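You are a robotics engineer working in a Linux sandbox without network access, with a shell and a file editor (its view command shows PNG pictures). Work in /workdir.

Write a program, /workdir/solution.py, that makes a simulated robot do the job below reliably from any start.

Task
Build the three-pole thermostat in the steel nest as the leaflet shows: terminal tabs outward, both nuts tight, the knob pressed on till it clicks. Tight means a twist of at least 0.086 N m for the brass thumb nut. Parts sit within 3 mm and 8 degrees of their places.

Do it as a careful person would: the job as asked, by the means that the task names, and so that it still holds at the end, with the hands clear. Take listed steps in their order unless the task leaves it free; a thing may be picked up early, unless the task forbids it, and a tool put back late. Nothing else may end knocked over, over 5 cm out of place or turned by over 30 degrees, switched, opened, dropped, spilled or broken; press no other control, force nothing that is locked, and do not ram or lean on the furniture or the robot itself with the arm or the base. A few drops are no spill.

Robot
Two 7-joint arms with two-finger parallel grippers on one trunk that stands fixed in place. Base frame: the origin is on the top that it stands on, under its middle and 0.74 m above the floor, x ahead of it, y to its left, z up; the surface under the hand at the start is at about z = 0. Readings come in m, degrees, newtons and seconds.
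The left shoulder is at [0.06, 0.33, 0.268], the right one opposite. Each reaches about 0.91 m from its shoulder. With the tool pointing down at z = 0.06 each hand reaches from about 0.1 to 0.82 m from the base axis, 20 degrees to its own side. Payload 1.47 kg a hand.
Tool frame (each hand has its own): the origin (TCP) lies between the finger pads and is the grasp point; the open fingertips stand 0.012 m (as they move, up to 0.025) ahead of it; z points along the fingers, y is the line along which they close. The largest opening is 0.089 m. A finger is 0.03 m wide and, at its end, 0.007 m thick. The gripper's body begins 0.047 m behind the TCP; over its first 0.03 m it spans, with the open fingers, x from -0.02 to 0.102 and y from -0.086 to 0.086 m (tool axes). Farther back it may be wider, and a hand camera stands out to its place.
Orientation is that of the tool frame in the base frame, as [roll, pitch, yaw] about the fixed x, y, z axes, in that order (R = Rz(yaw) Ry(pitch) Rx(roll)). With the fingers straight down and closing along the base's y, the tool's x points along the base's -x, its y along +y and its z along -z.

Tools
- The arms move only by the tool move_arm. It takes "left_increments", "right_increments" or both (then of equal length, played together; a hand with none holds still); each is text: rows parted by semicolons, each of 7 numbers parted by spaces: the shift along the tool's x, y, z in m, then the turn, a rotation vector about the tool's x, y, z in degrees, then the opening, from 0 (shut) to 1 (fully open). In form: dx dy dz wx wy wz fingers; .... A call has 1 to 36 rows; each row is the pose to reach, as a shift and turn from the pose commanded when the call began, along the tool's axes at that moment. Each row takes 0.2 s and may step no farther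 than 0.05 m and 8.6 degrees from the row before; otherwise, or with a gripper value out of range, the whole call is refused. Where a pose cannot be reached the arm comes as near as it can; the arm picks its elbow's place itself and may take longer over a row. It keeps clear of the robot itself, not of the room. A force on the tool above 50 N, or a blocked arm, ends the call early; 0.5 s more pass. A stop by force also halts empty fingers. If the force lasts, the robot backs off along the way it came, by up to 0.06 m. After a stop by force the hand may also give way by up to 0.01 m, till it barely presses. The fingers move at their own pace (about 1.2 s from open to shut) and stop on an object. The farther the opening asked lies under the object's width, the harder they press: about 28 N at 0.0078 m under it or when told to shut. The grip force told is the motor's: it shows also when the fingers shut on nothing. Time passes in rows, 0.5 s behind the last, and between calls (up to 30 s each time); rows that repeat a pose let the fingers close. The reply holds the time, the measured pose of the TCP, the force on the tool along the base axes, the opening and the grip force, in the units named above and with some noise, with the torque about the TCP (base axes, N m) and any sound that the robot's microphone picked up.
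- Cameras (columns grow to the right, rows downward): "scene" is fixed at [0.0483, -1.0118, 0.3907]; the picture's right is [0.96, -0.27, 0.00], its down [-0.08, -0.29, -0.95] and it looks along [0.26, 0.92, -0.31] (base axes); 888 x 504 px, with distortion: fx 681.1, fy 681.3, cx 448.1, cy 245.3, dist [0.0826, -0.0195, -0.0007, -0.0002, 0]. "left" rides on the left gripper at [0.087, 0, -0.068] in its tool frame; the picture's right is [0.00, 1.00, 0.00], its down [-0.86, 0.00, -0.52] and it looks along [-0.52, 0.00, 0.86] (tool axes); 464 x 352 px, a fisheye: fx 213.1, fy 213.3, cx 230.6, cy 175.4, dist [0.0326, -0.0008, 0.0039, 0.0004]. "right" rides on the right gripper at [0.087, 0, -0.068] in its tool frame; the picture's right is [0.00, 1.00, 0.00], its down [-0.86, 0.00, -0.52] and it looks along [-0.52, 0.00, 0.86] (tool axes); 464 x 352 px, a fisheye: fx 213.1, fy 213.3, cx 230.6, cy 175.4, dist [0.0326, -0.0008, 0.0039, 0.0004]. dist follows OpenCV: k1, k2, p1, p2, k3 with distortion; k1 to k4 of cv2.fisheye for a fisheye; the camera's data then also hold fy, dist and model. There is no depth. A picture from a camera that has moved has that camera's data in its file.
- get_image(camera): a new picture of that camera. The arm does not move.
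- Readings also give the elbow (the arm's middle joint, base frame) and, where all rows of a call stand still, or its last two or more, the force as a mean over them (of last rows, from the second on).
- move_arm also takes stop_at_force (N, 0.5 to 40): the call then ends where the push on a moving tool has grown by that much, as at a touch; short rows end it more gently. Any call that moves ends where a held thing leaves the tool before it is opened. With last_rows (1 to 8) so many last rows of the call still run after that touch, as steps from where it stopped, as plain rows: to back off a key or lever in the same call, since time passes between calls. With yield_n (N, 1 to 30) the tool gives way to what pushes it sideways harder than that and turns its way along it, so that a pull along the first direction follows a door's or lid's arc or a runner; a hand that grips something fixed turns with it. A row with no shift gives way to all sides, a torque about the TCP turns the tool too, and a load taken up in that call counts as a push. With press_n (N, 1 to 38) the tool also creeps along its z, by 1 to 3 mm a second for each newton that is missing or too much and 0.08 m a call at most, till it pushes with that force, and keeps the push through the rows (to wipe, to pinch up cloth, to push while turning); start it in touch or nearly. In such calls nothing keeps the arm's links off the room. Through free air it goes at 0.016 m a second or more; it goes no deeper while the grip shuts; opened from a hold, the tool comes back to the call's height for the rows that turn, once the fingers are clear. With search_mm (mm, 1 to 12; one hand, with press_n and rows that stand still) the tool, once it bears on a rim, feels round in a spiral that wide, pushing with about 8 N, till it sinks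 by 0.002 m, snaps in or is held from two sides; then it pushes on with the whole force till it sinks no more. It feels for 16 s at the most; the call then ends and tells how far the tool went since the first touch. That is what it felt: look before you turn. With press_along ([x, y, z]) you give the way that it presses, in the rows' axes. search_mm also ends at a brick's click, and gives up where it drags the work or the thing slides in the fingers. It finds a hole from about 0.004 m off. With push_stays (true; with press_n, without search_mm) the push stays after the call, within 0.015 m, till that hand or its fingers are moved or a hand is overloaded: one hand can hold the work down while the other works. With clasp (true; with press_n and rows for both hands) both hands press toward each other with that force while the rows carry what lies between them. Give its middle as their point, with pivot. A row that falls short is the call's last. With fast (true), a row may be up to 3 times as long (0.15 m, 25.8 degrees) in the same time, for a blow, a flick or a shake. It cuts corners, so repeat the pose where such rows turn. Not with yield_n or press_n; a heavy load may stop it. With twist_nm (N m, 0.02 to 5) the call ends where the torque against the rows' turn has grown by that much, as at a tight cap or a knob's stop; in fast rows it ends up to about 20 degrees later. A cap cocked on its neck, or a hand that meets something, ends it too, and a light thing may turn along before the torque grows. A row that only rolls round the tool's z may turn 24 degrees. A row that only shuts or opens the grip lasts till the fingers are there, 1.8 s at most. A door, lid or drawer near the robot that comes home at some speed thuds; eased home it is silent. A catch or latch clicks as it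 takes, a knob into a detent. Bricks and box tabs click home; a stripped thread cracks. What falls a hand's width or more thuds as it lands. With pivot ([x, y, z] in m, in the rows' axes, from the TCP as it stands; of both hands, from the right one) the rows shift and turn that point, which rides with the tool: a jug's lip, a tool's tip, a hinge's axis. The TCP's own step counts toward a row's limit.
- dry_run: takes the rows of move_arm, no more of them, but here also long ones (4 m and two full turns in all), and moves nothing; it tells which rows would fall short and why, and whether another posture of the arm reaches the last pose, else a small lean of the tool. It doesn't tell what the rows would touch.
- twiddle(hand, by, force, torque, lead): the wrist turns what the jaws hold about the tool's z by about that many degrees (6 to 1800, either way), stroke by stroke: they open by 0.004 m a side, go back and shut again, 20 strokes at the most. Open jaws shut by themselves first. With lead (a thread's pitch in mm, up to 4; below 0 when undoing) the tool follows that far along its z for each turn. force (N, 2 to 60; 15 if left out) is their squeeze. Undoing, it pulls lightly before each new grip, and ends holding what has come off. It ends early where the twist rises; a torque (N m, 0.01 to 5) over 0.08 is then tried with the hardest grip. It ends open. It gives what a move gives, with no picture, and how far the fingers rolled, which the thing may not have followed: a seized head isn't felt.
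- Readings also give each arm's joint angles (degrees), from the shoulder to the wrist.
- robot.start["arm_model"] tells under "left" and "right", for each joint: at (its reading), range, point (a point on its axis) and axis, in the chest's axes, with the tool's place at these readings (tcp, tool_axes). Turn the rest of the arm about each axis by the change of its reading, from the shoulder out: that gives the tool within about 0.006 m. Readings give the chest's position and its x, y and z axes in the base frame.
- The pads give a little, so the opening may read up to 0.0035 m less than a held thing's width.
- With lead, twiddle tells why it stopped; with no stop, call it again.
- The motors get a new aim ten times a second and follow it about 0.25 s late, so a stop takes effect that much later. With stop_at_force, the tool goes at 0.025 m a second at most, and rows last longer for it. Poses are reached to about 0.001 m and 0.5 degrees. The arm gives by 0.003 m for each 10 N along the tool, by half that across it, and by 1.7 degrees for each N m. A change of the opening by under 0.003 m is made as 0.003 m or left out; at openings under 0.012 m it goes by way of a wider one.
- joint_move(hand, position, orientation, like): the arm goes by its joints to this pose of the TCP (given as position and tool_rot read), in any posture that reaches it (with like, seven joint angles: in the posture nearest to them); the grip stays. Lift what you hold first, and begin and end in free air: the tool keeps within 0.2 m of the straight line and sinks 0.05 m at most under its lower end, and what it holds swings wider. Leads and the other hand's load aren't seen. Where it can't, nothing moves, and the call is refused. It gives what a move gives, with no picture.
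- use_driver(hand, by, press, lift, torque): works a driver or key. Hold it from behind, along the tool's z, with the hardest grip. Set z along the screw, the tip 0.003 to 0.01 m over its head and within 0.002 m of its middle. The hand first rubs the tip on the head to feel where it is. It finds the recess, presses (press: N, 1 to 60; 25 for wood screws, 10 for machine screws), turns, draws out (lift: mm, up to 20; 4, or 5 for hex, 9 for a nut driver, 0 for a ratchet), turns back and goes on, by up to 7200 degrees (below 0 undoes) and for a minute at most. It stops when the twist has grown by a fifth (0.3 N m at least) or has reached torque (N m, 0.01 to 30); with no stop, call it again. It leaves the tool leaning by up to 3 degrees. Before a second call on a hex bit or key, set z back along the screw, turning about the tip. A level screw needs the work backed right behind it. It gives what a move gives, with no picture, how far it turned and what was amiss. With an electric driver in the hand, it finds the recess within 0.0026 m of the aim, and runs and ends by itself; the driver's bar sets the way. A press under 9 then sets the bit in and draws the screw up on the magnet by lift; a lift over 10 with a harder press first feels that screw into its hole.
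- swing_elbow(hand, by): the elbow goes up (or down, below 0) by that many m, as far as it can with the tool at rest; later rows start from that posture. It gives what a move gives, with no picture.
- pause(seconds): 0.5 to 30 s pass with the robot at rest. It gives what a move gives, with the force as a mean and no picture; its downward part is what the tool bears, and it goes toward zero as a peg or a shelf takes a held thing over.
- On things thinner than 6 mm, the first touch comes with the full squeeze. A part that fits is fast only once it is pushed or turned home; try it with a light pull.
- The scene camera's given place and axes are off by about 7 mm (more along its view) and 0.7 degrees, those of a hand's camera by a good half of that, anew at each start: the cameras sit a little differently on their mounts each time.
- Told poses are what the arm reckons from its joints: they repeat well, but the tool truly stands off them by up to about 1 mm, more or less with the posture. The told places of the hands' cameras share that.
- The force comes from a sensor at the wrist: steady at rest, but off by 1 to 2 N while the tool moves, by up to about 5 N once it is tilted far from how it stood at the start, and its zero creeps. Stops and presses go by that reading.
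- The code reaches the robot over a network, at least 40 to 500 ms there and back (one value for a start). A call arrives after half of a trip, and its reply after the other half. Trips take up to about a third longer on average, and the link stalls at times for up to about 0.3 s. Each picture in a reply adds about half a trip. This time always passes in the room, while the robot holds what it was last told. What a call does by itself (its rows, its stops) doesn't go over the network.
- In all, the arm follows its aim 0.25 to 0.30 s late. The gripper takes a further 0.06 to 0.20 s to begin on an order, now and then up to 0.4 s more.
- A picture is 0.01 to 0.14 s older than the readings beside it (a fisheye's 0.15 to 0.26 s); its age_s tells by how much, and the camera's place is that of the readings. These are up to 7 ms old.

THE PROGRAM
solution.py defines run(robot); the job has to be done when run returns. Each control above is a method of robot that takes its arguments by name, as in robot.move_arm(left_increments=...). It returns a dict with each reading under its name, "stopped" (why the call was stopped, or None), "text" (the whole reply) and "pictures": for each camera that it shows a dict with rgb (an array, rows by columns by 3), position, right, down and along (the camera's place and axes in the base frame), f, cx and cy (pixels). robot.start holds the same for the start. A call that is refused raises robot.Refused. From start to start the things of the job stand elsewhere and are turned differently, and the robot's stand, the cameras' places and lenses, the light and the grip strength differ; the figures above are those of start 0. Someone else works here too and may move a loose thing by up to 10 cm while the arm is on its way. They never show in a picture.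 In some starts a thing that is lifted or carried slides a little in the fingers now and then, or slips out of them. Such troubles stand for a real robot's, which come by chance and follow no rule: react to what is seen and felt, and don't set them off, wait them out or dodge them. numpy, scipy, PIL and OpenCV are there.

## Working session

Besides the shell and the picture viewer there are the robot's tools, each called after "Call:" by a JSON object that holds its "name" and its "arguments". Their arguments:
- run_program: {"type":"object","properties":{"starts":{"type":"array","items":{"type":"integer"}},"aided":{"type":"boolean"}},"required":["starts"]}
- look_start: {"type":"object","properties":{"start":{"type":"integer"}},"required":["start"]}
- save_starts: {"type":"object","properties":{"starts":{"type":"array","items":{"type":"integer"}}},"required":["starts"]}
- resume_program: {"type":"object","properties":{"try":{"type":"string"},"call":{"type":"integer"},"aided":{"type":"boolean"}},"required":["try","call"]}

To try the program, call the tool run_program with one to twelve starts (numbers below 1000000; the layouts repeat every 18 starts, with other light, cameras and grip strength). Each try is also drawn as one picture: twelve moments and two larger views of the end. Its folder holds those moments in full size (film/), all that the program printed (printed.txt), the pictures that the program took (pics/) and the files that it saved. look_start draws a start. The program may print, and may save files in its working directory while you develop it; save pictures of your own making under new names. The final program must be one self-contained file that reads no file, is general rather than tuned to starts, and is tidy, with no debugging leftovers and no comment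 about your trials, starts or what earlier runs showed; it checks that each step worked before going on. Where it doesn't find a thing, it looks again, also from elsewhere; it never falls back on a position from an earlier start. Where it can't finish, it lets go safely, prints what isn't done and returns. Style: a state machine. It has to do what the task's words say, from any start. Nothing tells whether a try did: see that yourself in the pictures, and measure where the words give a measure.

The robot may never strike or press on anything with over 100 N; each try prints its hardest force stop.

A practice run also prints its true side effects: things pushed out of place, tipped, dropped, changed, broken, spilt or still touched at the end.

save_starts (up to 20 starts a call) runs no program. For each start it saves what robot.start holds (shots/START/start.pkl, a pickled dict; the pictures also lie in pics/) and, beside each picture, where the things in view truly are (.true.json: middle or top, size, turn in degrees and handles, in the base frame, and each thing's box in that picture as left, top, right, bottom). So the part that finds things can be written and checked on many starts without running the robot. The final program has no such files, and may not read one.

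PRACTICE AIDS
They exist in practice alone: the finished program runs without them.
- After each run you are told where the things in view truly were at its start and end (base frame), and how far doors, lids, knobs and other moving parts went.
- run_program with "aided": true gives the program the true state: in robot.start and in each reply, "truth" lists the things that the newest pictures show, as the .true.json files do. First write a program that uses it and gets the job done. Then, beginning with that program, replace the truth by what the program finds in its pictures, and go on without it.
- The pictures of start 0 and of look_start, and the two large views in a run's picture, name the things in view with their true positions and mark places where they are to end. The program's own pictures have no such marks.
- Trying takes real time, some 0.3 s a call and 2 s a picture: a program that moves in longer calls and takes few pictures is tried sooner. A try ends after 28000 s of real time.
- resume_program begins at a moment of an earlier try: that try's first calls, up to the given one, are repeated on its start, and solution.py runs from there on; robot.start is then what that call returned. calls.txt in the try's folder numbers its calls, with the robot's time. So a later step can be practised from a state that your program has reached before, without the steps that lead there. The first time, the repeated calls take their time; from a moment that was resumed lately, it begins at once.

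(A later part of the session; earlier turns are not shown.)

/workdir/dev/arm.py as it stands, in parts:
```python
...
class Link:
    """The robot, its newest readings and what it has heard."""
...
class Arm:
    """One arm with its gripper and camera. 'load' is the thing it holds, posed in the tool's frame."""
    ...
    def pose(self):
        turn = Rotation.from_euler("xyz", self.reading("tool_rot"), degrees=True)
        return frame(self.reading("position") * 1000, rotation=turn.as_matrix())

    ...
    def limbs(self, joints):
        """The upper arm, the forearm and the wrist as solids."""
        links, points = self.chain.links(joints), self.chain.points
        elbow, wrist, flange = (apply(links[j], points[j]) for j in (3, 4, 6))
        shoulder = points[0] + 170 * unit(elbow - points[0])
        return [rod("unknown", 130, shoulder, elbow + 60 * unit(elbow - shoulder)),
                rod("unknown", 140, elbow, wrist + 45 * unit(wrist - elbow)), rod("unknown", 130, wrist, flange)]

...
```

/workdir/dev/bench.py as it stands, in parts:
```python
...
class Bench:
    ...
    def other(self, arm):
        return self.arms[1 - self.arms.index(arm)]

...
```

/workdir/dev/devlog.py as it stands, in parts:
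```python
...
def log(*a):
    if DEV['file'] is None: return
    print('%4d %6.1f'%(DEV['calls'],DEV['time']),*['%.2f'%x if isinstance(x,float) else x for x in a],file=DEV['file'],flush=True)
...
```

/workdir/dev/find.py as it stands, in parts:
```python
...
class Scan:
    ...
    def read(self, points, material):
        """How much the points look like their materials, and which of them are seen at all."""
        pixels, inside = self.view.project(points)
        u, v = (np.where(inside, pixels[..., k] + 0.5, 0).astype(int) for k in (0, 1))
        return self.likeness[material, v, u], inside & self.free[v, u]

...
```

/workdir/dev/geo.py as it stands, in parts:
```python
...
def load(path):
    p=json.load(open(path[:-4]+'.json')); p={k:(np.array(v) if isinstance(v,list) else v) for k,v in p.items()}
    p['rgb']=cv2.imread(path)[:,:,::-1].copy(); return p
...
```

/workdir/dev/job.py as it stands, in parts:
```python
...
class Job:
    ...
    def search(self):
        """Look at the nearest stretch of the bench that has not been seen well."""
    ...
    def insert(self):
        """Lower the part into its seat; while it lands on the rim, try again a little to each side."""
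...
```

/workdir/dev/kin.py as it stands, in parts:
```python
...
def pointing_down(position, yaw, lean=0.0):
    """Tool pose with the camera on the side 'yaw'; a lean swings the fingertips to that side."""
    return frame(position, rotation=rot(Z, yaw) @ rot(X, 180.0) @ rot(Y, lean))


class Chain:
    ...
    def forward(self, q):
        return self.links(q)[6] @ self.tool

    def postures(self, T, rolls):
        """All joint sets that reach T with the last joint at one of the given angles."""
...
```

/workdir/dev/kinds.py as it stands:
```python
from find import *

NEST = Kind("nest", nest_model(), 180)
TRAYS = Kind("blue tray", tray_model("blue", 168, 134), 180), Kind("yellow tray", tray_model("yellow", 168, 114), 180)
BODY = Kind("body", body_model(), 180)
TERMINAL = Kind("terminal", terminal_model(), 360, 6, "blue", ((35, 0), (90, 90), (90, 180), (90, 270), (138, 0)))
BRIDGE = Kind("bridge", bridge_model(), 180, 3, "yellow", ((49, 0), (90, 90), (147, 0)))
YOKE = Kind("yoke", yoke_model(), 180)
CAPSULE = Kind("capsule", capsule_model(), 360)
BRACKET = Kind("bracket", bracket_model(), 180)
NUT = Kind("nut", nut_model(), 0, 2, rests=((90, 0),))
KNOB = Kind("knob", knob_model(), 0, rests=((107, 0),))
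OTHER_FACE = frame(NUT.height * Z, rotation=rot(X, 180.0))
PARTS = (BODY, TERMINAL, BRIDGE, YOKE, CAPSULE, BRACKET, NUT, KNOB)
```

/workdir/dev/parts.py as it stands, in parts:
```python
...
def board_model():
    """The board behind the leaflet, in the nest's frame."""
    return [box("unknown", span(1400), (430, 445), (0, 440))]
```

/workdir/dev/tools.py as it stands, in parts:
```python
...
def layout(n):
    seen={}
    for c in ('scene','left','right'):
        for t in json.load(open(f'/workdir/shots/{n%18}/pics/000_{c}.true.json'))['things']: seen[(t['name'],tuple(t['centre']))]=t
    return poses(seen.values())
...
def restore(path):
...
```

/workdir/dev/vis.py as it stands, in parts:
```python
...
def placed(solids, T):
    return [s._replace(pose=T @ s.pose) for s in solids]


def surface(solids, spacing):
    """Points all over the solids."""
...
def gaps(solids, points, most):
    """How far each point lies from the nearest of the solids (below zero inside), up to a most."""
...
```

View /workdir/runs/037_start149/film.png

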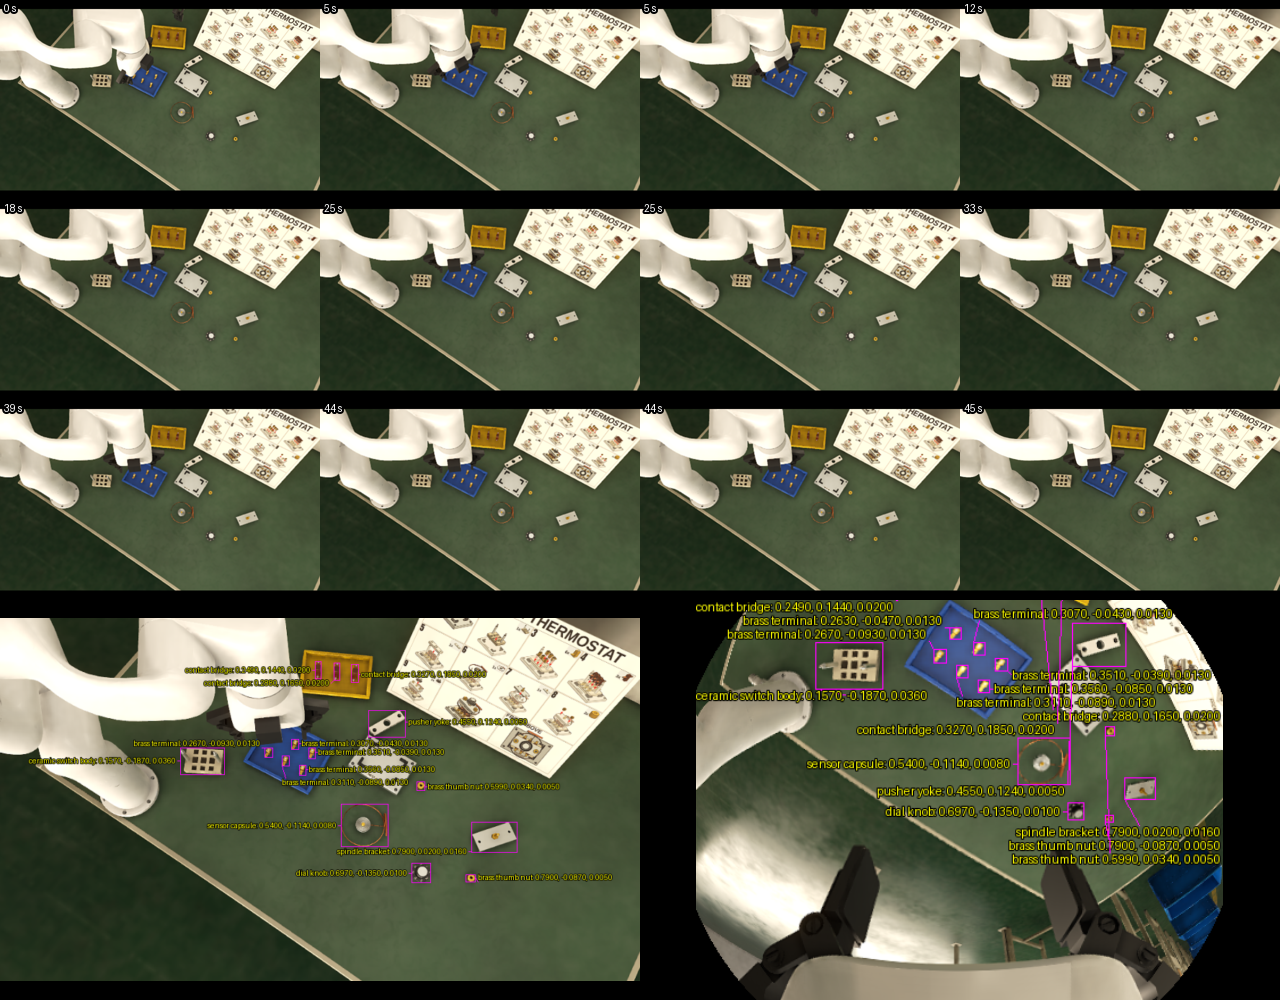

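```bash
cd /workdir; grep -l leant runs/*/log.txt | tr '\n' ' '; head -12 runs/037_start149/calls.txt | cut -c1-220; grep " q \[" runs/031_start149/log.txt | head; ls runs/037_start149; ls -d runs/*_start{5,23,113,131,149,3,21,111,129}; sed -n 1,140p dev/kin.py | sed -n 75,140p
```

```text
runs/026_start0/log.txt runs/026_start2/log.txt runs/029_start129/log.txt runs/031_start149/log.txt runs/037_start149/log.txt 1 2.8 s move_arm
2 3.1 s get_image
3 5.3 s move_arm
4 5.6 s get_image
5 9.6 s move_arm
6 9.9 s get_image
7 12.1 s move_arm
8 12.4 s get_image
9 16.4 s move_arm
10 18.0 s move_arm
11 19.4 s move_arm
12 20.9 s move_arm
  13   40.8       q [ 86. -19. -38.  90. -13. 105. -52.]
001_orient.pkl
002_orient.pkl
003_orient.pkl
004_orient.pkl
calls.txt
film
film.png
log.txt
pics
printed.txt
solution.py
runs/017_start3
runs/018_start3
runs/018_start5
runs/019_start5
runs/020_start5
runs/024_start21
runs/024_start23
runs/028_start111
runs/029_start113
runs/029_start129
runs/031_start129
runs/031_start149
runs/037_start111
runs/037_start149
class Chain:
    """Forward and inverse kinematics of one arm."""

    def __init__(self, model, chest):
        self.limits = np.array(model["range"], float)
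        self.axes = np.array(model["axis"], float)
        self.points = np.array(model["point"], float) * 1000 + chest
        self.tool = frame(np.array(model["tcp"]) * 1000 + chest, rotation=np.array(model["tool_axes"]).T)
        links = self.links(-np.array(model["at"], float))
        self.axes = np.round([T[:3, :3] @ a for T, a in zip(links, self.axes)])
        self.points = np.array([apply(T, p) for T, p in zip(links, self.points)])
        self.tool = links[6] @ self.tool
        self.tool[:3, :3] = np.round(self.tool[:3, :3])
        self.shoulder = self.points[0]

    def links(self, q):
        """The motion of each link for joint angles q (one set or many)."""
        q = np.asarray(q, float)
        T, result = np.eye(4), []
        for j in range(7):
            step = np.zeros(q.shape[:-1] + (4, 4))
            step[..., :3, :3] = rot(self.axes[j], q[..., j])
            step[..., :3, 3] = self.points[j] - step[..., :3, :3] @ self.points[j]
            step[..., 3, 3] = 1
            T = T @ step
            result.append(T)
        return result

    def forward(self, q):
        return self.links(q)[6] @ self.tool

    def postures(self, T, rolls):
        """All joint sets that reach T with the last joint at one of the given angles."""
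        a, S, E, W, F = self.axes, self.shoulder, self.points[3], self.points[4], self.points[6]
        G = T @ inv(self.tool)
        back = rot(a[6], -rolls)
        R6 = G[:3, :3] @ back
        reach = apply(G, F + back @ (W - F)) - S
        u, v = S - E, W - E
        cos_bend = (u @ u + v @ v - dot(reach, reach)) / (2 * np.linalg.norm(u) * np.linalg.norm(v))
        bend = np.degrees(np.arccos(np.clip(cos_bend, -1, 1)))
        folded = angle_about(a[3], u, v)
        q4 = np.sign(angle_about(a[3], u, rot(a[3], 90.0) @ v)) * bend - folded
        q4 = wrap(q4 - 90) + 90
        R4 = rot(a[3], q4)
        e1 = unit(R4 @ v - u)
        e3 = np.cross(e1, a[3])
        forearm, pitch_axis, g1 = R4 @ a[4], R6 @ a[5], unit(reach)
        across = pitch_axis - dot(pitch_axis, g1)[:, None] * g1
        cos_swivel = -dot(forearm, e1) * dot(g1, pitch_axis) / (dot(forearm, e3) * np.linalg.norm(across, axis=1) + 1e-9)
        valid = (abs(cos_bend) < 1) & (abs(cos_swivel) < 1)
        sin_swivel = np.sqrt(np.clip(1 - cos_swivel ** 2, 0, 1))
        found = []
        for side in (1, -1):
            g3 = cos_swivel[:, None] * unit(across) + side * sin_swivel[:, None] * np.cross(g1, unit(across))
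            Rs = np.stack([g1, np.cross(g3, g1), g3], -1) @ np.stack([e1, np.cross(e3, e1), e3], -2)
            M = np.swapaxes(Rs @ R4, 1, 2) @ R6
            q5 = angle_about(a[4], a[5], M @ a[5])
            q6 = -angle_about(a[5], a[4], a[4] @ M)
            for flip in (1, -1):
                q1 = np.degrees(np.arctan2(flip * Rs[:, 1, 2], flip * Rs[:, 0, 2])) * a[0, 2]
                q2 = flip * np.degrees(np.arccos(np.clip(Rs[:, 2, 2], -1, 1))) * a[1, 1]
                q3 = np.degrees(np.arctan2(flip * Rs[:, 2, 1], -flip * Rs[:, 2, 0])) * a[2, 2]
                found.append(np.stack([q1, q2, q3, q4, q5, q6, rolls], -1)[valid])
        q = np.concatenate(found)
        return q[np.all((q > self.limits[:, 0] + 3) & (q < self.limits[:, 1] - 3), axis=1)]ls: cannot access 'runs/*_start131': No such file or directory
```

```bash
cd /workdir/dev; for s in 111 102 107; do echo "=== $s"; grep "DROPS" ../runs/037_start$s/log.txt; grep "DONE\|give_up [a-z]* *[0-9]* {\|DROPPING" ../runs/037_start$s/log.txt | grep -v "'approach': 1, 'grasp': 1, 'carry': 1, 'align': 1" | sed "s/'//g" | cut -c1-230; done
```

```text
=== 111
   0    0.0 DROPS {'terminal 1': 'seat', 'terminal 5': 'mid', 'bridge 2': 'seat', 'bracket': 'seat', 'nut 1': 'source', 'nut 2': 'source', 'knob': 'mid'}
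 107  230.8 DONE switch body {orient: 5, calibrate: 2, choose: 3, search: 1, approach: 2, grasp: 2, carry: 2, set_down: 1, align: 1, insert: 1, release: 1, check: 1, go_on: 1}
 123  264.9 DROPPING terminal 1 seat [413.14 -48.94  89.93]
 244  569.0 DONE terminal 1 {choose: 7, approach: 6, grasp: 3, carry: 3, recover: 1, survey: 1, inspect: 4, drag: 2, set_down: 1, align: 1, insert: 1, release: 1, check: 1, go_on: 1}
 317  690.2 DONE terminal 4 {choose: 1, approach: 1, grasp: 1, carry: 1, align: 2, insert: 1, release: 1, check: 1, go_on: 1}
 327  707.9 DROPPING terminal 5 mid [547.96   0.23 128.49]
 372  792.2 DONE terminal 5 {choose: 3, approach: 3, grasp: 3, carry: 3, recover: 1, survey: 1, set_down: 1, align: 1, insert: 1, release: 1, check: 1, go_on: 1}
 501 1109.5 DONE terminal 6 {choose: 10, search: 3, inspect: 5, approach: 2, grasp: 2, carry: 2, set_down: 1, align: 1, insert: 1, release: 1, check: 1, go_on: 1}
 541 1180.8 DROPPING bridge 2 seat [365.11 -16.94 106.13]
 638 1399.3 DONE bridge 2 {choose: 6, approach: 5, grasp: 3, carry: 3, recover: 1, survey: 1, inspect: 3, set_down: 1, align: 1, insert: 1, release: 1, check: 1, go_on: 1}
 953 1896.7 give_up bridge 3 {choose: 5, search: 1, approach: 8, inspect: 2, grasp: 2, carry: 3, align: 8, insert: 8, put_aside: 1, set_down: 1}
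=== 102
   0    0.0 DROPS {'terminal 1': 'mid', 'terminal 5': 'mid', 'bridge 2': 'seat', 'bracket': 'source', 'nut 1': 'seat', 'nut 2': 'mid', 'knob': 'seat'}
  90  203.9 DROPPING terminal 1 mid [177.35  19.36 116.13]
 147  339.4 DONE terminal 1 {choose: 4, approach: 2, grasp: 2, carry: 2, recover: 1, survey: 1, inspect: 2, align: 1, insert: 1, release: 1, check: 1, go_on: 1}
 239  530.7 DONE terminal 4 {choose: 2, approach: 2, inspect: 1, grasp: 1, carry: 1, align: 1, insert: 1, release: 1, check: 1, go_on: 1}
 252  559.5 DROPPING terminal 5 mid [182.4   55.03 132.22]
 382  858.5 DONE terminal 5 {choose: 8, approach: 7, grasp: 3, carry: 3, recover: 2, survey: 2, inspect: 5, set_down: 1, align: 1, insert: 1, release: 1, check: 1, go_on: 1}
 439  980.4 DONE terminal 6 {choose: 3, approach: 3, grasp: 2, carry: 2, set_down: 1, inspect: 1, align: 1, insert: 1, release: 1, check: 1, go_on: 1}
 476 1049.8 DROPPING bridge 2 seat [329.5  -82.85 108.49]
 551 1225.1 DONE bridge 2 {choose: 5, approach: 4, grasp: 3, carry: 3, recover: 1, survey: 1, inspect: 2, set_down: 1, align: 1, insert: 1, release: 1, check: 1, go_on: 1}
 643 1409.9 DROPPING bracket source [ 491.28 -252.72  133.38]
 667 1453.7 DONE bracket {choose: 3, approach: 3, grasp: 3, carry: 3, set_down: 1, recover: 1, survey: 1, align: 1, insert: 1, release: 1, check: 1, go_on: 1}
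 681 1498.7 DROPPING nut 1 seat [337.71 -78.42 147.53]
 741 1796.8 DONE nut 1 {choose: 4, approach: 3, grasp: 3, carry: 3, recover: 1, survey: 1, inspect: 1, set_down: 1, align: 1, insert: 1, tighten: 1, release: 1, check: 1, go_on: 1}
 773 1927.6 DROPPING nut 2 mid [ 420.28 -229.02  118.16]
 984 2812.3 DONE nut 2 {choose: 12, approach: 9, grasp: 6, carry: 7, set_down: 4, recover: 1, survey: 1, inspect: 5, align: 2, insert: 2, tighten: 2, turn_over: 1, put_aside: 1, release: 1, check: 1, go_on: 1}
1009 2872.7 DROPPING knob seat [322.84 -51.13 156.16]
1041 2935.2 DONE knob {choose: 2, approach: 2, grasp: 2, carry: 2, recover: 1, survey: 1, align: 1, insert: 1, release: 1, click: 1, check: 1, go_on: 1}
=== 107
   0    0.0 DROPS {'terminal 1': 'seat', 'terminal 5': 'source', 'bridge 2': 'mid', 'bracket': 'source', 'nut 1': 'source', 'nut 2': 'seat', 'knob': 'source'}
  96  198.6 DROPPING terminal 1 seat [378.13 -11.91  95.53]
 126  249.9 DONE terminal 1 {choose: 2, approach: 2, grasp: 2, carry: 2, recover: 1, survey: 1, align: 1, insert: 1, release: 1, check: 1, go_on: 1}
 208  380.9 DROPPING terminal 5 source [209.35 104.08 112.83]
 322  632.1 DONE terminal 5 {choose: 8, approach: 6, grasp: 3, carry: 3, recover: 1, survey: 1, inspect: 4, drag: 1, set_down: 1, align: 1, insert: 1, release: 1, check: 1, go_on: 1}
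 444  911.4 DONE terminal 6 {choose: 10, search: 2, inspect: 5, approach: 3, grasp: 2, carry: 2, set_down: 1, align: 1, insert: 1, release: 1, check: 1, go_on: 1}
 479  967.6 DROPPING bridge 2 mid [432.04  66.84 119.19]
 522 1049.7 DONE bridge 2 {choose: 3, approach: 3, grasp: 2, carry: 2, recover: 1, survey: 1, inspect: 1, align: 1, insert: 1, release: 1, check: 1, go_on: 1}
 607 1219.3 DONE bridge 3 {choose: 4, approach: 4, inspect: 2, grasp: 2, carry: 2, set_down: 1, align: 1, insert: 1, release: 1, check: 1, go_on: 1}
 685 1362.3 DONE capsule {choose: 3, approach: 3, grasp: 2, carry: 2, recover: 1, survey: 1, inspect: 1, align: 1, insert: 1, release: 1, check: 1, go_on: 1}
 704 1401.4 DROPPING bracket source [ 272.47 -291.59  132.97]
 804 1585.9 give_up bracket {choose: 16, approach: 2, grasp: 1, carry: 1, recover: 2, survey: 2, inspect: 3, search: 11}
```

```bash
cd /workdir; grep -n "seated\|true tilted\|DONE\|DROPPING" runs/037_start111/log.txt | awk '$2<660' | sed 's/{choose.*//; s/  */ /g' | cut -c1-200 | head -60; python - <<'E'
import sys; sys.path.insert(0,'dev')
from tools import *
last=None
for f in sorted(glob.glob('runs/037_start111/*.pkl')):
    d=pickle.load(open(f,'rb'))
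    t=[(np.round(np.array(t['centre'])*1000).astype(int).tolist(),round(t['yaw']),t.get('tilt')) for t in d['truth'] or [] if 'terminal' in t['name'] and abs(t['centre'][0]-.419)<.012 and abs(t['centre'][1]+.008)<.02]
    if t and t!=last: print(f[-20:],t); last=t
E
```

```text
115: 107 230.8 seated [ 0.02 -0.04 -0.36 0.17 -0.04 -0.14] 0.94 451
117: 107 230.8 DONE switch body {'orient': 5, 'calibrate': 2, 'choose': 3, 'search': 1, 'approach': 2, 'grasp': 2, 'carry': 2, 'set_down': 1, 'align': 1, 'insert': 1, 'release': 1, 'check': 1, 'go_on'
142: 123 264.9 DROPPING terminal 1 seat [413.14 -48.94 89.93]
147: 129 273.2 true tilted [('term', [386, -23, 32], 90)]
179: 155 348.7 true tilted [('term', [390, -18, 32], 90)]
205: 178 418.1 true tilted [('term', [397, -3, 37], 90)]
235: 207 493.4 true tilted [('term', [240, 94, 10], 90)]
281: 244 569.0 seated [-0.08 -0.02 0.4 0.37 -0.11 0.02] 0.77 50
283: 244 569.0 DONE terminal 1 {'choose': 7, 'approach': 6, 'grasp': 3, 'carry': 3, 'recover': 1, 'survey': 1, 'inspect': 4, 'drag': 2, 'set_down': 1, 'align': 1, 'insert': 1, 'release': 1, 'check': 1
315: 267 607.0 seated [-0.05 0.29 0.01 -0.03 0.21 -1.6 ] 0.85 53
317: 267 607.0 DONE terminal 2 {'choose': 1, 'approach': 1, 'grasp': 1, 'carry': 1, 'align': 1, 'insert': 1, 'release': 1, 'check': 1, 'go_on': 1}
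351: 291 648.9 seated [-0.33 0.28 1.11 -0.61 -0.24 -0.81] 0.82 51
353: 291 648.9 DONE terminal 3 {'choose': 1, 'approach': 1, 'grasp': 1, 'carry': 1, 'align': 1, 'insert': 1, 'release': 1, 'check': 1, 'go_on': 1}
393: 317 690.2 seated [ 0.3 -0.08 0.64 0.15 0.48 3.74] 0.87 55
395: 317 690.2 DONE terminal 4 {'choose': 1, 'approach': 1, 'grasp': 1, 'carry': 1, 'align': 2, 'insert': 1, 'release': 1, 'check': 1, 'go_on': 1}
407: 327 707.9 DROPPING terminal 5 mid [547.96 0.23 128.49]
413: 333 716.2 true tilted [('term', [240, 94, 10], 90), ('term', [484, -117, 10], 90)]
440: 352 759.2 true tilted [('term', [484, -117, 10], 90)]
466: 372 792.2 seated [ 0.34 0.26 1.34 -0.33 0.4 2.88] 0.91 49
468: 372 792.2 DONE terminal 5 {'choose': 3, 'approach': 3, 'grasp': 3, 'carry': 3, 'recover': 1, 'survey': 1, 'set_down': 1, 'align': 1, 'insert': 1, 'release': 1, 'check': 1, 'go_on': 1}
622: 501 1109.5 seated [ 0.1 0.53 -0.46 -0.33 -0.06 0.55] 0.90 45
624: 501 1109.5 DONE terminal 6 {'choose': 10, 'search': 3, 'inspect': 5, 'approach': 2, 'grasp': 2, 'carry': 2, 'set_down': 1, 'align': 1, 'insert': 1, 'release': 1, 'check': 1, 'go_on': 1}
659: 527 1154.9 seated [ 0.03 0.16 0.24 0.05 0.36 -0.26] 0.63 67
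661: 527 1154.9 DONE bridge 1 {'choose': 1, 'approach': 1, 'grasp': 1, 'carry': 1, 'align': 1, 'insert': 1, 'release': 1, 'check': 1, 'go_on': 1}
677: 541 1180.8 DROPPING bridge 2 seat [365.11 -16.94 106.13]
682: 547 1189.0 true tilted [('term', [401, -10, 35], 28), ('term', [420, -13, 36], 71), ('brid', [401, -32, 36], 6), ('brid', [386, -31, 42], 10)]
723: 581 1279.8 true tilted [('term', [400, -9, 34], 20), ('term', [419, -12, 36], 64)]
793: 638 1399.3 true tilted [('term', [419, -11, 35], 56)]
795: 638 1399.3 seated [ 0.06 0.13 1.2 0.67 0.59 -0.54] 0.77 88
797: 638 1399.3 DONE bridge 2 {'choose': 6, 'approach': 5, 'grasp': 3, 'carry': 3, 'recover': 1, 'survey': 1, 'inspect': 3, 'set_down': 1, 'align': 1, 'insert': 1, 'release': 1, 'check': 1, 'go_on': 1
art111/044_align.pkl [([420, -7, 48], 179, 0)]
art111/045_check.pkl [([419, -5, 29], 180, 0)]
art111/048_check.pkl [([419, -6, 29], 180, 0)]
art111/052_check.pkl [([419, -5, 29], 180, 0)]
art111/080_check.pkl [([420, -6, 29], 176, 0)]
rt111/085_survey.pkl [([420, -13, 36], -177, 71)]
111/090_approach.pkl [([419, -12, 36], -179, 64)]
art111/100_check.pkl [([419, -11, 35], 180, 56)]
art111/108_align.pkl [([419, -12, 36], 180, 72)]
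art111/109_align.pkl [([420, -12, 36], 180, 72)]
111/110_approach.pkl [([419, -13, 37], 180, 82)]
art111/120_align.pkl [([420, -11, 35], -180, 59)]
art111/121_align.pkl [([420, -12, 36], 180, 72)]
art111/122_align.pkl [([420, -11, 36], 180, 62)]
art111/123_align.pkl [([419, -12, 36], -180, 73)]
```

```bash
cd /workdir; python - <<'E'
import glob,re
for f in sorted(glob.glob('runs/0*_start*/log.txt')):
    L=open(f).read().split('\n')
    if any('DROP' in l for l in L[:3]) and '037' not in f: continue
    st=''; since=0
    for i,l in enumerate(L):
        m=re.match(r'\s*(\d+)\s+(\S+) == (\w+) (.*)',l)
        if m:
            st=m.group(3)+' '+m.group(4)
            if m.group(3)=='carry': t0=float(m.group(2)); c0=int(m.group(1))
        if '~' in l and 'left the tool' in l or 'has left the fingers' in l:
            p=l.split(); m=re.search(r'z (\S+) F.*row (\d+)',l)
            print(f[5:18],st,'calls',int(p[0])-c0,'t %.1f'%(float(p[1])-t0),m and m.groups())
E
```

```text
017_start1/lo carry terminal 3 calls 2 t 4.3 ('136.6', '8')
017_start4/lo carry terminal 5 calls 2 t 4.5 ('121.0', '10')
018_start1/lo carry terminal 1 calls 1 t 3.0 ('134.8', '8')
018_start3/lo carry nut 1 calls 2 t 4.9 ('121.6', '10')
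018_start5/lo insert nut 1 calls 7 t 15.4 None
018_start5/lo carry nut 1 calls 3 t 5.7 None
018_start8/lo carry nut 2 calls 4 t 11.2 None
018_start9/lo carry terminal 5 calls 1 t 1.9 ('90.2', '5')
024_start14/l carry yoke calls 2 t 5.9 ('101.8', '15')
024_start18/l carry bracket calls 2 t 4.9 ('125.4', '9')
024_start22/l carry yoke calls 1 t 1.7 ('97.6', '6')
025_start1/lo  calls -137 t -454.5 ('108.1', '6')
026_start1/lo carry capsule calls 1 t 1.8 ('97.3', '5')
027_start1/lo carry terminal 4 calls 2 t 6.4 ('135.4', '14')
027_start1/lo carry bridge 3 calls 2 t 5.7 ('100.4', '12')
027_start1/lo carry bridge 3 calls 2 t 6.3 ('109.3', '11')
027_start4/lo carry bracket calls 3 t 9.5 ('135.9', '8')
028_start103/ carry nut 2 calls 2 t 4.6 ('142.7', '6')
028_start104/ carry bracket calls 1 t 1.6 ('89.6', '5')
028_start105/ carry bracket calls 1 t 1.5 ('85.9', '5')
028_start107/ carry terminal 4 calls 1 t 1.7 ('126.6', '6')
031_start114/ carry switch body calls 1 t 1.5 ('80.7', '6')
031_start121/ carry terminal 1 calls 1 t 2.3 ('111.2', '6')
037_start107/ carry capsule calls 1 t 2.1 ('133.6', '8')
```

```bash
cd /workdir/dev; cat fake.py | head -60; cat > /tmp/t4.py <<'E'
import sys; sys.path.insert(0,'/workdir/dev')
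from tools import *
from bench import *
FURN=pickle.load(open('/workdir/dev/furn.pkl','rb'))
N,L=FURN[5]; board=surface(placed(board_model(),N),8.0)
class R: start=pickle.load(open('/workdir/shots/149/start.pkl','rb'))
arm=Arm(Link(R),'left')
print('start',gaps(arm.limbs(arm.joints),board,200).min())
print('031 contact',gaps(arm.limbs(np.array([86,-19,-38,90,-13,105,-52.])),board,200).min())
for k in (2,4):
    v=restore('/workdir/runs/037_start149/%03d_orient.pkl'%k); print(k,gaps(v.other[3:6],board,200).min(), v.other[3].pose[:3,3], v.other[3].pose[:3,2])
import os
for n in sorted(int(a) for a in os.listdir('/workdir/shots')):
    if n%18 in(3,5):
        N,L=FURN[n%18]; board=surface(placed(board_model(),N),8.0); R.start=pickle.load(open(f'/workdir/shots/{n}/start.pkl','rb'))
        print(n,n%18,[round(gaps(Arm(Link(R),h).limbs(Arm(Link(R),h).joints),board,200).min()) for h in('left','right')],end='; ')
E
python /tmp/t4.py
```

```text
import sys; sys.path.insert(0,'/workdir/dev')
from tools import *
import job as J, bench as B
from job import *
class Fake:
    class Refused(Exception): pass
    def __init__(s,n):
        s.start=pickle.load(open(f'/workdir/shots/{n}/start.pkl','rb')); s.r=dict(s.start); s.r['text']=''; s.r['stopped']=None
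        s.ch={h:Chain(s.start['arm_model'][h],np.array(s.start['chest position'])*1000) for h in('left','right')}; s.t=0
    def T(s,h): return frame(np.array(s.r[h+'_position'])*1000,rotation=Rotation.from_euler('xyz',s.r[h+'_tool_rot'],degrees=True).as_matrix())
    def set(s,h,T,q=None):
        s.r=dict(s.r); s.r[h+'_position']=T[:3,3]/1000; s.r[h+'_tool_rot']=Rotation.from_matrix(T[:3,:3]).as_euler('xyz',degrees=True)
        if q is not None: s.r[h+'_joint angles']=q
    def move_arm(s,**k):
        h='left' if 'left_increments' in k else 'right'; rows=np.array([r.split() for r in k[h+'_increments'].split(';')],float); T0=s.T(h); last=np.zeros(6)
        q=np.array(s.r[h+'_joint angles']); P=frame()
        for r in rows:
            D=from_twist(r[:6]*(1000,1000,1000,1,1,1)); d,a=apart(P,D); P=D
            if d>50 or a>8.6: raise s.Refused('step %.1f %.1f'%(d,a))
            if d+a>1e-3:
                Q=s.ch[h].postures(T0@D,np.arange(-170,171.,2))
                if len(Q): q=Q[np.argmin(np.linalg.norm(Q-q,axis=1)+0.3*posture_cost(Q))]
                else: print('   unreachable row',h,(T0@D)[:3,3].round())
        s.set(h,T0@D,q); s.t+=0.2*len(rows)+0.7; s.r['time']=s.t
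        s.r[h+'_gripper_width']=max(rows[-1,6]*0.0889,s.width/1000 if rows[-1,6]==0 else 0); return s.r
    def swing_elbow(s,hand,by): return s.r
    def joint_move(s,hand,position,orientation,like):
        s.set(hand,s.ch[hand].forward(np.array(like)),np.array(like)); s.swings+=1; return s.r
class Test(Job):
    def orient(s):
        s.bench.lay_out(*FURN[s.n]); s.bench.loose=[Thing(KINDS[k],P) for k,P in layout(s.n)]; s.bench.seen_from[:]=100
        s.bench.take_in=lambda arm,view,e=None: e
        for a in s.arms: a.look=lambda: None
        return s.calibrate
    def calibrate(s):
        for a in sorted(s.arms,key=lambda arm: np.linalg.norm(arm.pose[:3, 3] - s.bench.nest.place)):
            s.bring(a,s.bench.over_nest(a,250),88.9); s.bring(a,s.bench.over_nest(a,50),88.9)
        s.uncalibrated=[]; return s.choose
    def search(s): s.notes.append('NOPLAN '+s.step.name); s.todo[0]=s.step; s.seat=s.bench.fitted(s.step.base)[0].pose@s.step.seat; s.bench.loose=[t for t in s.bench.loose if t is not next((t for t in s.bench.loose if t.kind is s.step.kind),None)]; return s.check
    def grasp(s):
        s.link.robot.width=s.plan.grip.width; p=s.plan
        s.notes.append('%s%s%d%s'%(s.step.name[:2],p.arm.name[0].upper(),p.cost,'' if p.turn is not None else '*shift(%d,%d)'%tuple(p.goal[:2,3])))
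        return super().grasp()
    def locate_load(s,*a,**k): pass
    def align(s): s.seat=s.plan.goal; s.arm.go(s.seat@s.plan.hold); s.arm.grip(s.plan.grip.width+s.step.release); s.arm.load=None; s.arm.go(raised(s.arm.aim,20)); return s.check
    def check(s):
        s.bench.assembly.append(Thing(s.step.kind,s.seat)); s.todo.pop(0); s.tries.clear(); return s.choose
FURN=pickle.load(open('/workdir/dev/furn.pkl','rb'))
if __name__=='__main__':
    verbose='-v' in sys.argv; DEV['save']=False
    for n in [int(a) for a in sys.argv[1:] if a!='-v']:
        t=time.time(); r=Fake(n); r.swings=0; r.width=0; j=Test(r); j.n=n; j.notes=[]; DEV['job']=j; DEV['file']=sys.stdout if verbose else None
        j.run(j.orient); print(n,'t%.0f cpu%.0f sw%d'%(r.t,time.time()-t,r.swings),*j.notes,flush=True)
start 15.808113196625257
031 contact 26.206994295835187
2 11.747317862729247 [ 49.64 401.16 521.83] [-0.04  0.27  0.96]
4 -24.16047944419757 [ 97.71 442.45 503.63] [0.14 0.43 0.89]
3 3 [200, 1]; 5 5 [41, 200]; 149 5 [16, 200]; 2001 3 [200, -16]; 2003 5 [42, 200]; 2019 3 [200, 25]; 2021 5 [-1, 200]; 2037 3 [200, -1]; 2039 5 [63, 200]; 2055 3 [200, -8]; 2057 5 [50, 200]; 2073 3 [200, 31]; 2075 5 [5, 200]; 2091 3 [200, -2]; 2093 5 [42, 200]; 2109 3 [200, 3]; 2111 5 [26, 200]; 2127 3 [200, -9]; 2129 5 [14, 200]; 
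```

```bash
cd /workdir; for r in runs/031_start* runs/037_start1{11,02,07}; do echo -n "${r:5} routes $(grep -c ' route ' $r/log.txt) off $(grep -c 'posture off' $r/log.txt) elbow: "; grep " elbow [0-9]" $r/log.txt | awk '{printf "%d ",$4}' | cut -c1-140; echo; done; grep -h "joint_move" runs/0[23]*/log.txt | cut -c1-220 | sed 's/^ *[0-9]* *[0-9.]* *//' | awk '{$4="";$5="";$6="";$7="";$8="";$9="";$10="";$11="";$12="";print}' | sed 's/[0-9.]\+/N/g' | sort | uniq -c | sort -rn | head -5; cat dev/xelb.py
```

```text
031_start114 routes 50 off 4 elbow: 17 17 

031_start117 routes 53 off 3 elbow: 17 15 16 19 26 18 

031_start119 routes 52 off 8 elbow: 15 17 34 18 28 22 22 15 

031_start120 routes 44 off 4 elbow: 16 16 21 16 

031_start121 routes 46 off 9 elbow: 29 15 17 17 19 

031_start122 routes 46 off 9 elbow: 15 19 15 27 24 

031_start123 routes 46 off 3 elbow: 
031_start129 routes 54 off 4 elbow: 23 22 

031_start144 routes 45 off 4 elbow: 21 16 24 

031_start149 routes 0 off 0 elbow: 
031_start152 routes 44 off 6 elbow: 21 19 15 

031_start154 routes 60 off 9 elbow: 17 16 19 19 25 17 19 25 

037_start111 routes 105 off 12 elbow: 18 19 18 22 18 19 

037_start102 routes 132 off 16 elbow: 26 42 15 22 20 24 19 

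037_start107 routes 115 off 5 elbow: 21 15 26 18 19 18 15 21 15 32 22 33 33 23 25 

     24 ~ joint_move {}          press of base, trunk or arm so far: N N']
      2 TROUBLE joint_move was         
from job import *
def run(robot):
    np.set_printoptions(precision=1,suppress=True,linewidth=200)
    job = Job(robot); L,R=job.arms; link=job.link
    def best(a,T):
        q=a.chain.postures(T,np.arange(-171,172,1.)); return q[np.argmin(abs(q[:,2])+abs(q[:,4]))]
    def elbow(a,q): return apply(a.chain.links(q)[3],a.chain.points[3])
    def say(tag,a,T,t0):
        q=best(a,T); print(tag,'dt %.1f'%(link.latest['time']-t0),'q',a.joints.round(),'dev',(a.joints-q).round(),'drop %.0f'%(elbow(a,q)[2]-elbow(a,a.joints)[2]),'err',to_twist(inv(T)@a.pose))
    T=pointing_down((200,560,300),60); L.swing(T,best(L,T))
    A,B=pointing_down((520,-20,200),-10),pointing_down((412,-100,200),175)
    C,D=pointing_down((250,-420,200),-30),pointing_down((600,-330,200),-130)
    for a,b in ((A,B),(B,A),(A,C),(C,D),(D,A)):
        t0=link.latest['time']; R.swing(a,best(R,a)); say('jm',R,a,t0)
        q0,q1=best(R,a),best(R,b); n=int(abs(q1-q0).max()/6.5)+2; P=list(R.chain.forward(np.linspace(q0,q1,n)))[1:]
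        P=[T for x,y in zip([R.aim]+P,P) for T in line(x,y,LONGEST_STEP)]
        for k in range(0,len(P),8):
            t0=link.latest['time']; R.follow(P[k:k+8]); say('  rows',R,P[k:k+8][-1],t0)
        t0=link.latest['time']; R.follow([b]*12); say('  still',R,b,t0)
        for by in (0.03,0.3):
            t0=link.latest['time']
            try: r=link.call('swing_elbow',hand='right',by=by)
            except Trouble as e: r=e
            say('  elbow %s'%r,R,b,t0)
        print([l for l in link.latest['text'].split('\n') if not l.startswith(('left','right','chest','time'))])
        t0=link.latest['time']; R.follow([raised(b,20),raised(b,40),raised(b,20),b,b]); say('  updown',R,b,t0)
```

```bash
cd /workdir/dev; grep -h "joint_move was" ../runs/0*/log.txt | cut -c1-330 | head -3; cat > /tmp/t5.py <<'E'
import sys; sys.path.insert(0,'/workdir/dev')
from tools import *
from bench import *
class R: start=pickle.load(open('/workdir/shots/0/start.pkl','rb'))
a=Arm(Link(R),'right')
def best(T):
    q=a.chain.postures(T,np.arange(-171,172,1.)); return q[np.argmin(abs(q[:,2])+abs(q[:,4]))]
for A,B in (((330,-560,60),(600,-480,60)),((300,-600,60),(760,-480,60)),((280,-500,60),(800,-400,60))):
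    q0,q1=best(pointing_down(A,0)),best(pointing_down(B,0)); print(q0.round(),q1.round()); print(a.chain.forward(np.linspace(q0,q1,7))[:,:3,3].round().T)
print(layout(0) and [(k,P[:2,3].round()) for k,P in layout(0) if k not in('terminal','bridge')])
E
python /tmp/t5.py
```

```text
 352  942.1 TROUBLE joint_move was refused: it found no way there; nothing moved
 357  970.7 TROUBLE joint_move was refused: it found no way there; nothing moved
  46  136.2 TROUBLE joint_move was refused: it found no way there; nothing moved
[-34.  -3.  -6. 152.  -1.  30. -40.] [-15.  29.  -1. 106.   1.  44. -16.]
[[ 330.  375.  422.  469.  515.  559.  600.]
 [-560. -564. -560. -550. -533. -510. -480.]
 [  60.   65.   68.   69.   68.   65.   60.]]
[-40.  -2.  -9. 151.  -0.  31. -48.] [-12.  67.   0.  41.  -0.  72. -12.]
[[ 300.  388.  482.  573.  654.  717.  760.]
 [-600. -635. -645. -630. -594. -542. -480.]
 [  60.   77.   87.   89.   84.   74.   60.]]Traceback (most recent call last):
  File "/tmp/t5.py", line 9, in <module>
    q0,q1=best(pointing_down(A,0)),best(pointing_down(B,0)); print(q0.round(),q1.round()); print(a.chain.forward(np.linspace(q0,q1,7))[:,:3,3].round().T)
                                   ~~~~^^^^^^^^^^^^^^^^^^^^
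  File "/tmp/t5.py", line 7, in best
    q=a.chain.postures(T,np.arange(-171,172,1.)); return q[np.argmin(abs(q[:,2])+abs(q[:,4]))]
                                                           ~~~~~~~~~^^^^^^^^^^^^^^^^^^^^^^^^^
    return _wrapfunc(a, 'argmin', axis=axis, out=out, **kwds)
    return bound(*args, **kwds)
ValueError: attempt to get argmin of an empty sequence
```

```bash
cd /workdir; cut -c1-150 runs/030_start0/printed.txt | sed 's/ err.*//; s/  */ /g' | head -60
```

```text
jm dt 3.2 q [34. 18. -0. 99. 0. 63. 44.] dev [ 0. 0. -0. -0. 0. 0. 0.] drop 0
 rows dt 2.7 q [ 29. 10. 6. 108. -1. 62. -6.] dev [-3. -0. 3. 0. -1. -0. 0.] drop -0
 rows dt 2.6 q [ 25. 4. 9. 116. -0. 60. -58.] dev [-14. -0. 15. 0. -1. -0. 1.] drop -0
 rows dt 2.6 q [ 24. -3. 9. 125. 1. 59. -110.] dev [-7. -0. 6. -0. 0. 0. -0.] drop 0
 rows dt 2.1 q [ 26. -8. 7. 130. 1. 58. -143.] dev [-6. -0. 6. -0. 1. 0. -1.] drop 0
 still dt 3.4 q [ 26. -8. 7. 130. 1. 58. -143.] dev [-6. -0. 6. -0. 1. 0. -1.] drop 0
 elbow None dt 1.4 q [ 26. -8. 7. 130. 1. 58. -143.] dev [-6. -0. 6. -0. 1. 0. -1.] drop 0
 elbow None dt 1.3 q [ 26. -8. 7. 130. 1. 58. -143.] dev [-6. -0. 6. -0. 1. 0. -1.] drop 0
[]
 updown dt 2.1 q [ 26. -8. 7. 130. 1. 57. -143.] dev [-6. -0. 6. 0. 1. -0. -1.] drop 0
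jm dt 1.3 q [ 26. -8. 7. 130. 1. 58. -143.] dev [-6. -0. 6. 0. 1. 0. -1.] drop 0
 rows dt 2.7 q [ 24. -0. 10. 121. 0. 59. -91.] dev [ 21. 0. -21. -0. -0. 0. 0.] drop 0
 rows dt 2.7 q [ 25. 6. 9. 113. -1. 61. -39.] dev [-4. 0. 4. -0. -1. 0. 0.] drop 0
 rows dt 2.6 q [ 34. 13. -0. 105. 0. 62. 12.] dev [ 1. 0. -1. -0. 0. -0. 0.] drop 0
 rows dt 2.1 q [37. 18. -3. 99. 1. 63. 43.] dev [ 3. 0. -3. -0. 1. 0. -1.] drop 0
 still dt 3.4 q [37. 18. -3. 99. 1. 63. 43.] dev [ 3. 0. -3. -0. 1. 0. -1.] drop 0
 elbow None dt 1.4 q [37. 18. -3. 99. 1. 63. 43.] dev [ 3. 0. -3. -0. 1. 0. -1.] drop 0
 elbow None dt 1.3 q [37. 18. -3. 99. 1. 63. 43.] dev [ 3. 0. -3. -0. 1. 0. -1.] drop 0
[]
 updown dt 2.0 q [36. 17. -3. 99. 1. 63. 43.] dev [ 2. -0. -3. 0. 1. -0. -1.] drop -0
jm dt 1.3 q [36. 18. -3. 99. 1. 63. 43.] dev [ 3. 0. -3. -0. 1. 0. -1.] drop 0
 rows dt 2.7 q [ 25. -7. -11. 121. -2. 66. 32.] dev [ 11. -0. -11. 0. -1. -0. 1.] drop 0
 rows dt 2.8 q [ 4. -54. -20. 158. -16. 75. 25.] dev [ 24. -3. -19. -1. -16. 3. 17.] drop 13
 rows dt 1.2 q [ -0. -60. -21. 163. -18. 76. 24.] dev [ 24. -4. -21. -1. -18. 4. 18.] drop 18
 still dt 3.4 q [ -0. -60. -21. 163. -18. 77. 24.] dev [ 24. -4. -21. -1. -18. 4. 18.] drop 17
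 elbow None dt 1.5 q [-15. -57. -9. 164. -8. 74. 12.] dev [10. -1. -8. -0. -7. 1. 7.] drop 3
 elbow None dt 1.4 q [-15. -57. -9. 163. -8. 74. 12.] dev [10. -1. -9. -0. -7. 1. 7.] drop 3
[]
 updown dt 2.0 q [-15. -57. -9. 163. -8. 74. 12.] dev [10. -1. -8. -0. -7. 1. 7.] drop 3
jm dt 1.4 q [-24. -57. -1. 164. -1. 73. 5.] dev [ 0. 0. -0. -0. -0. 0. 0.] drop -0
 rows dt 2.7 q [-32. -29. 15. 139. 7. 69. 48.] dev [-17. -1. 15. -0. 7. 1. -7.] drop 2
 rows dt 2.7 q [-34. 1. 29. 115. -0. 65. 105.] dev [-29. 0. 29. -0. -0. 0. 0.] drop 0
 rows dt 1.8 q [-26. 16. 29. 103. -9. 62. 136.] dev [-26. 2. 29. -0. -9. 0. 6.] drop 2
 still dt 3.5 q [-26. 16. 29. 104. -9. 62. 136.] dev [-26. 2. 29. 0. -9. 0. 6.] drop 2
 elbow None dt 1.4 q [-26. 16. 29. 104. -9. 62. 136.] dev [-26. 2. 29. 0. -9. 0. 6.] drop 2
 elbow None dt 1.4 q [-26. 16. 29. 104. -9. 62. 136.] dev [-26. 2. 29. 0. -9. 0. 6.] drop 2
[]
 updown dt 2.0 q [-28. 17. 32. 103. -10. 63. 137.] dev [-28. 2. 31. -0. -10. 1. 7.] drop 3
jm dt 1.9 q [ 1. 15. -1. 103. 0. 62. 130.] dev [ 1. 0. -1. -0. 0. 0. -0.] drop 0
 rows dt 2.6 q [ 4. 16. 6. 102. -2. 63. 107.] dev [-7. 0. 8. -0. -3. 0. 2.] drop 0
 rows dt 2.6 q [ 8. 16. 13. 101. -4. 63. 84.] dev [-11. 0. 12. 0. -4. -0. 3.] drop 0
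 rows dt 2.7 q [ 12. 18. 20. 100. -7. 63. 61.] dev [-19. 1. 21. 0. -7. 0. 5.] drop 1
 rows dt 1.8 q [14. 19. 23. 99. -8. 64. 49.] dev [-20. 1. 23. -0. -8. 0. 5.] drop 2
 still dt 3.5 q [14. 19. 23. 99. -8. 64. 49.] dev [-20. 1. 23. -0. -8. 0. 5.] drop 2
 elbow None dt 1.3 q [14. 19. 23. 99. -8. 64. 49.] dev [-20. 1. 23. -0. -8. 0. 5.] drop 2
 elbow None dt 1.3 q [14. 19. 23. 99. -8. 64. 49.] dev [-20. 1. 23. -0. -8. 0. 5.] drop 2
[]
 updown dt 2.2 q [14. 19. 23. 99. -8. 64. 49.] dev [-20. 1. 23. -0. -8. 0. 5.] drop 2
```

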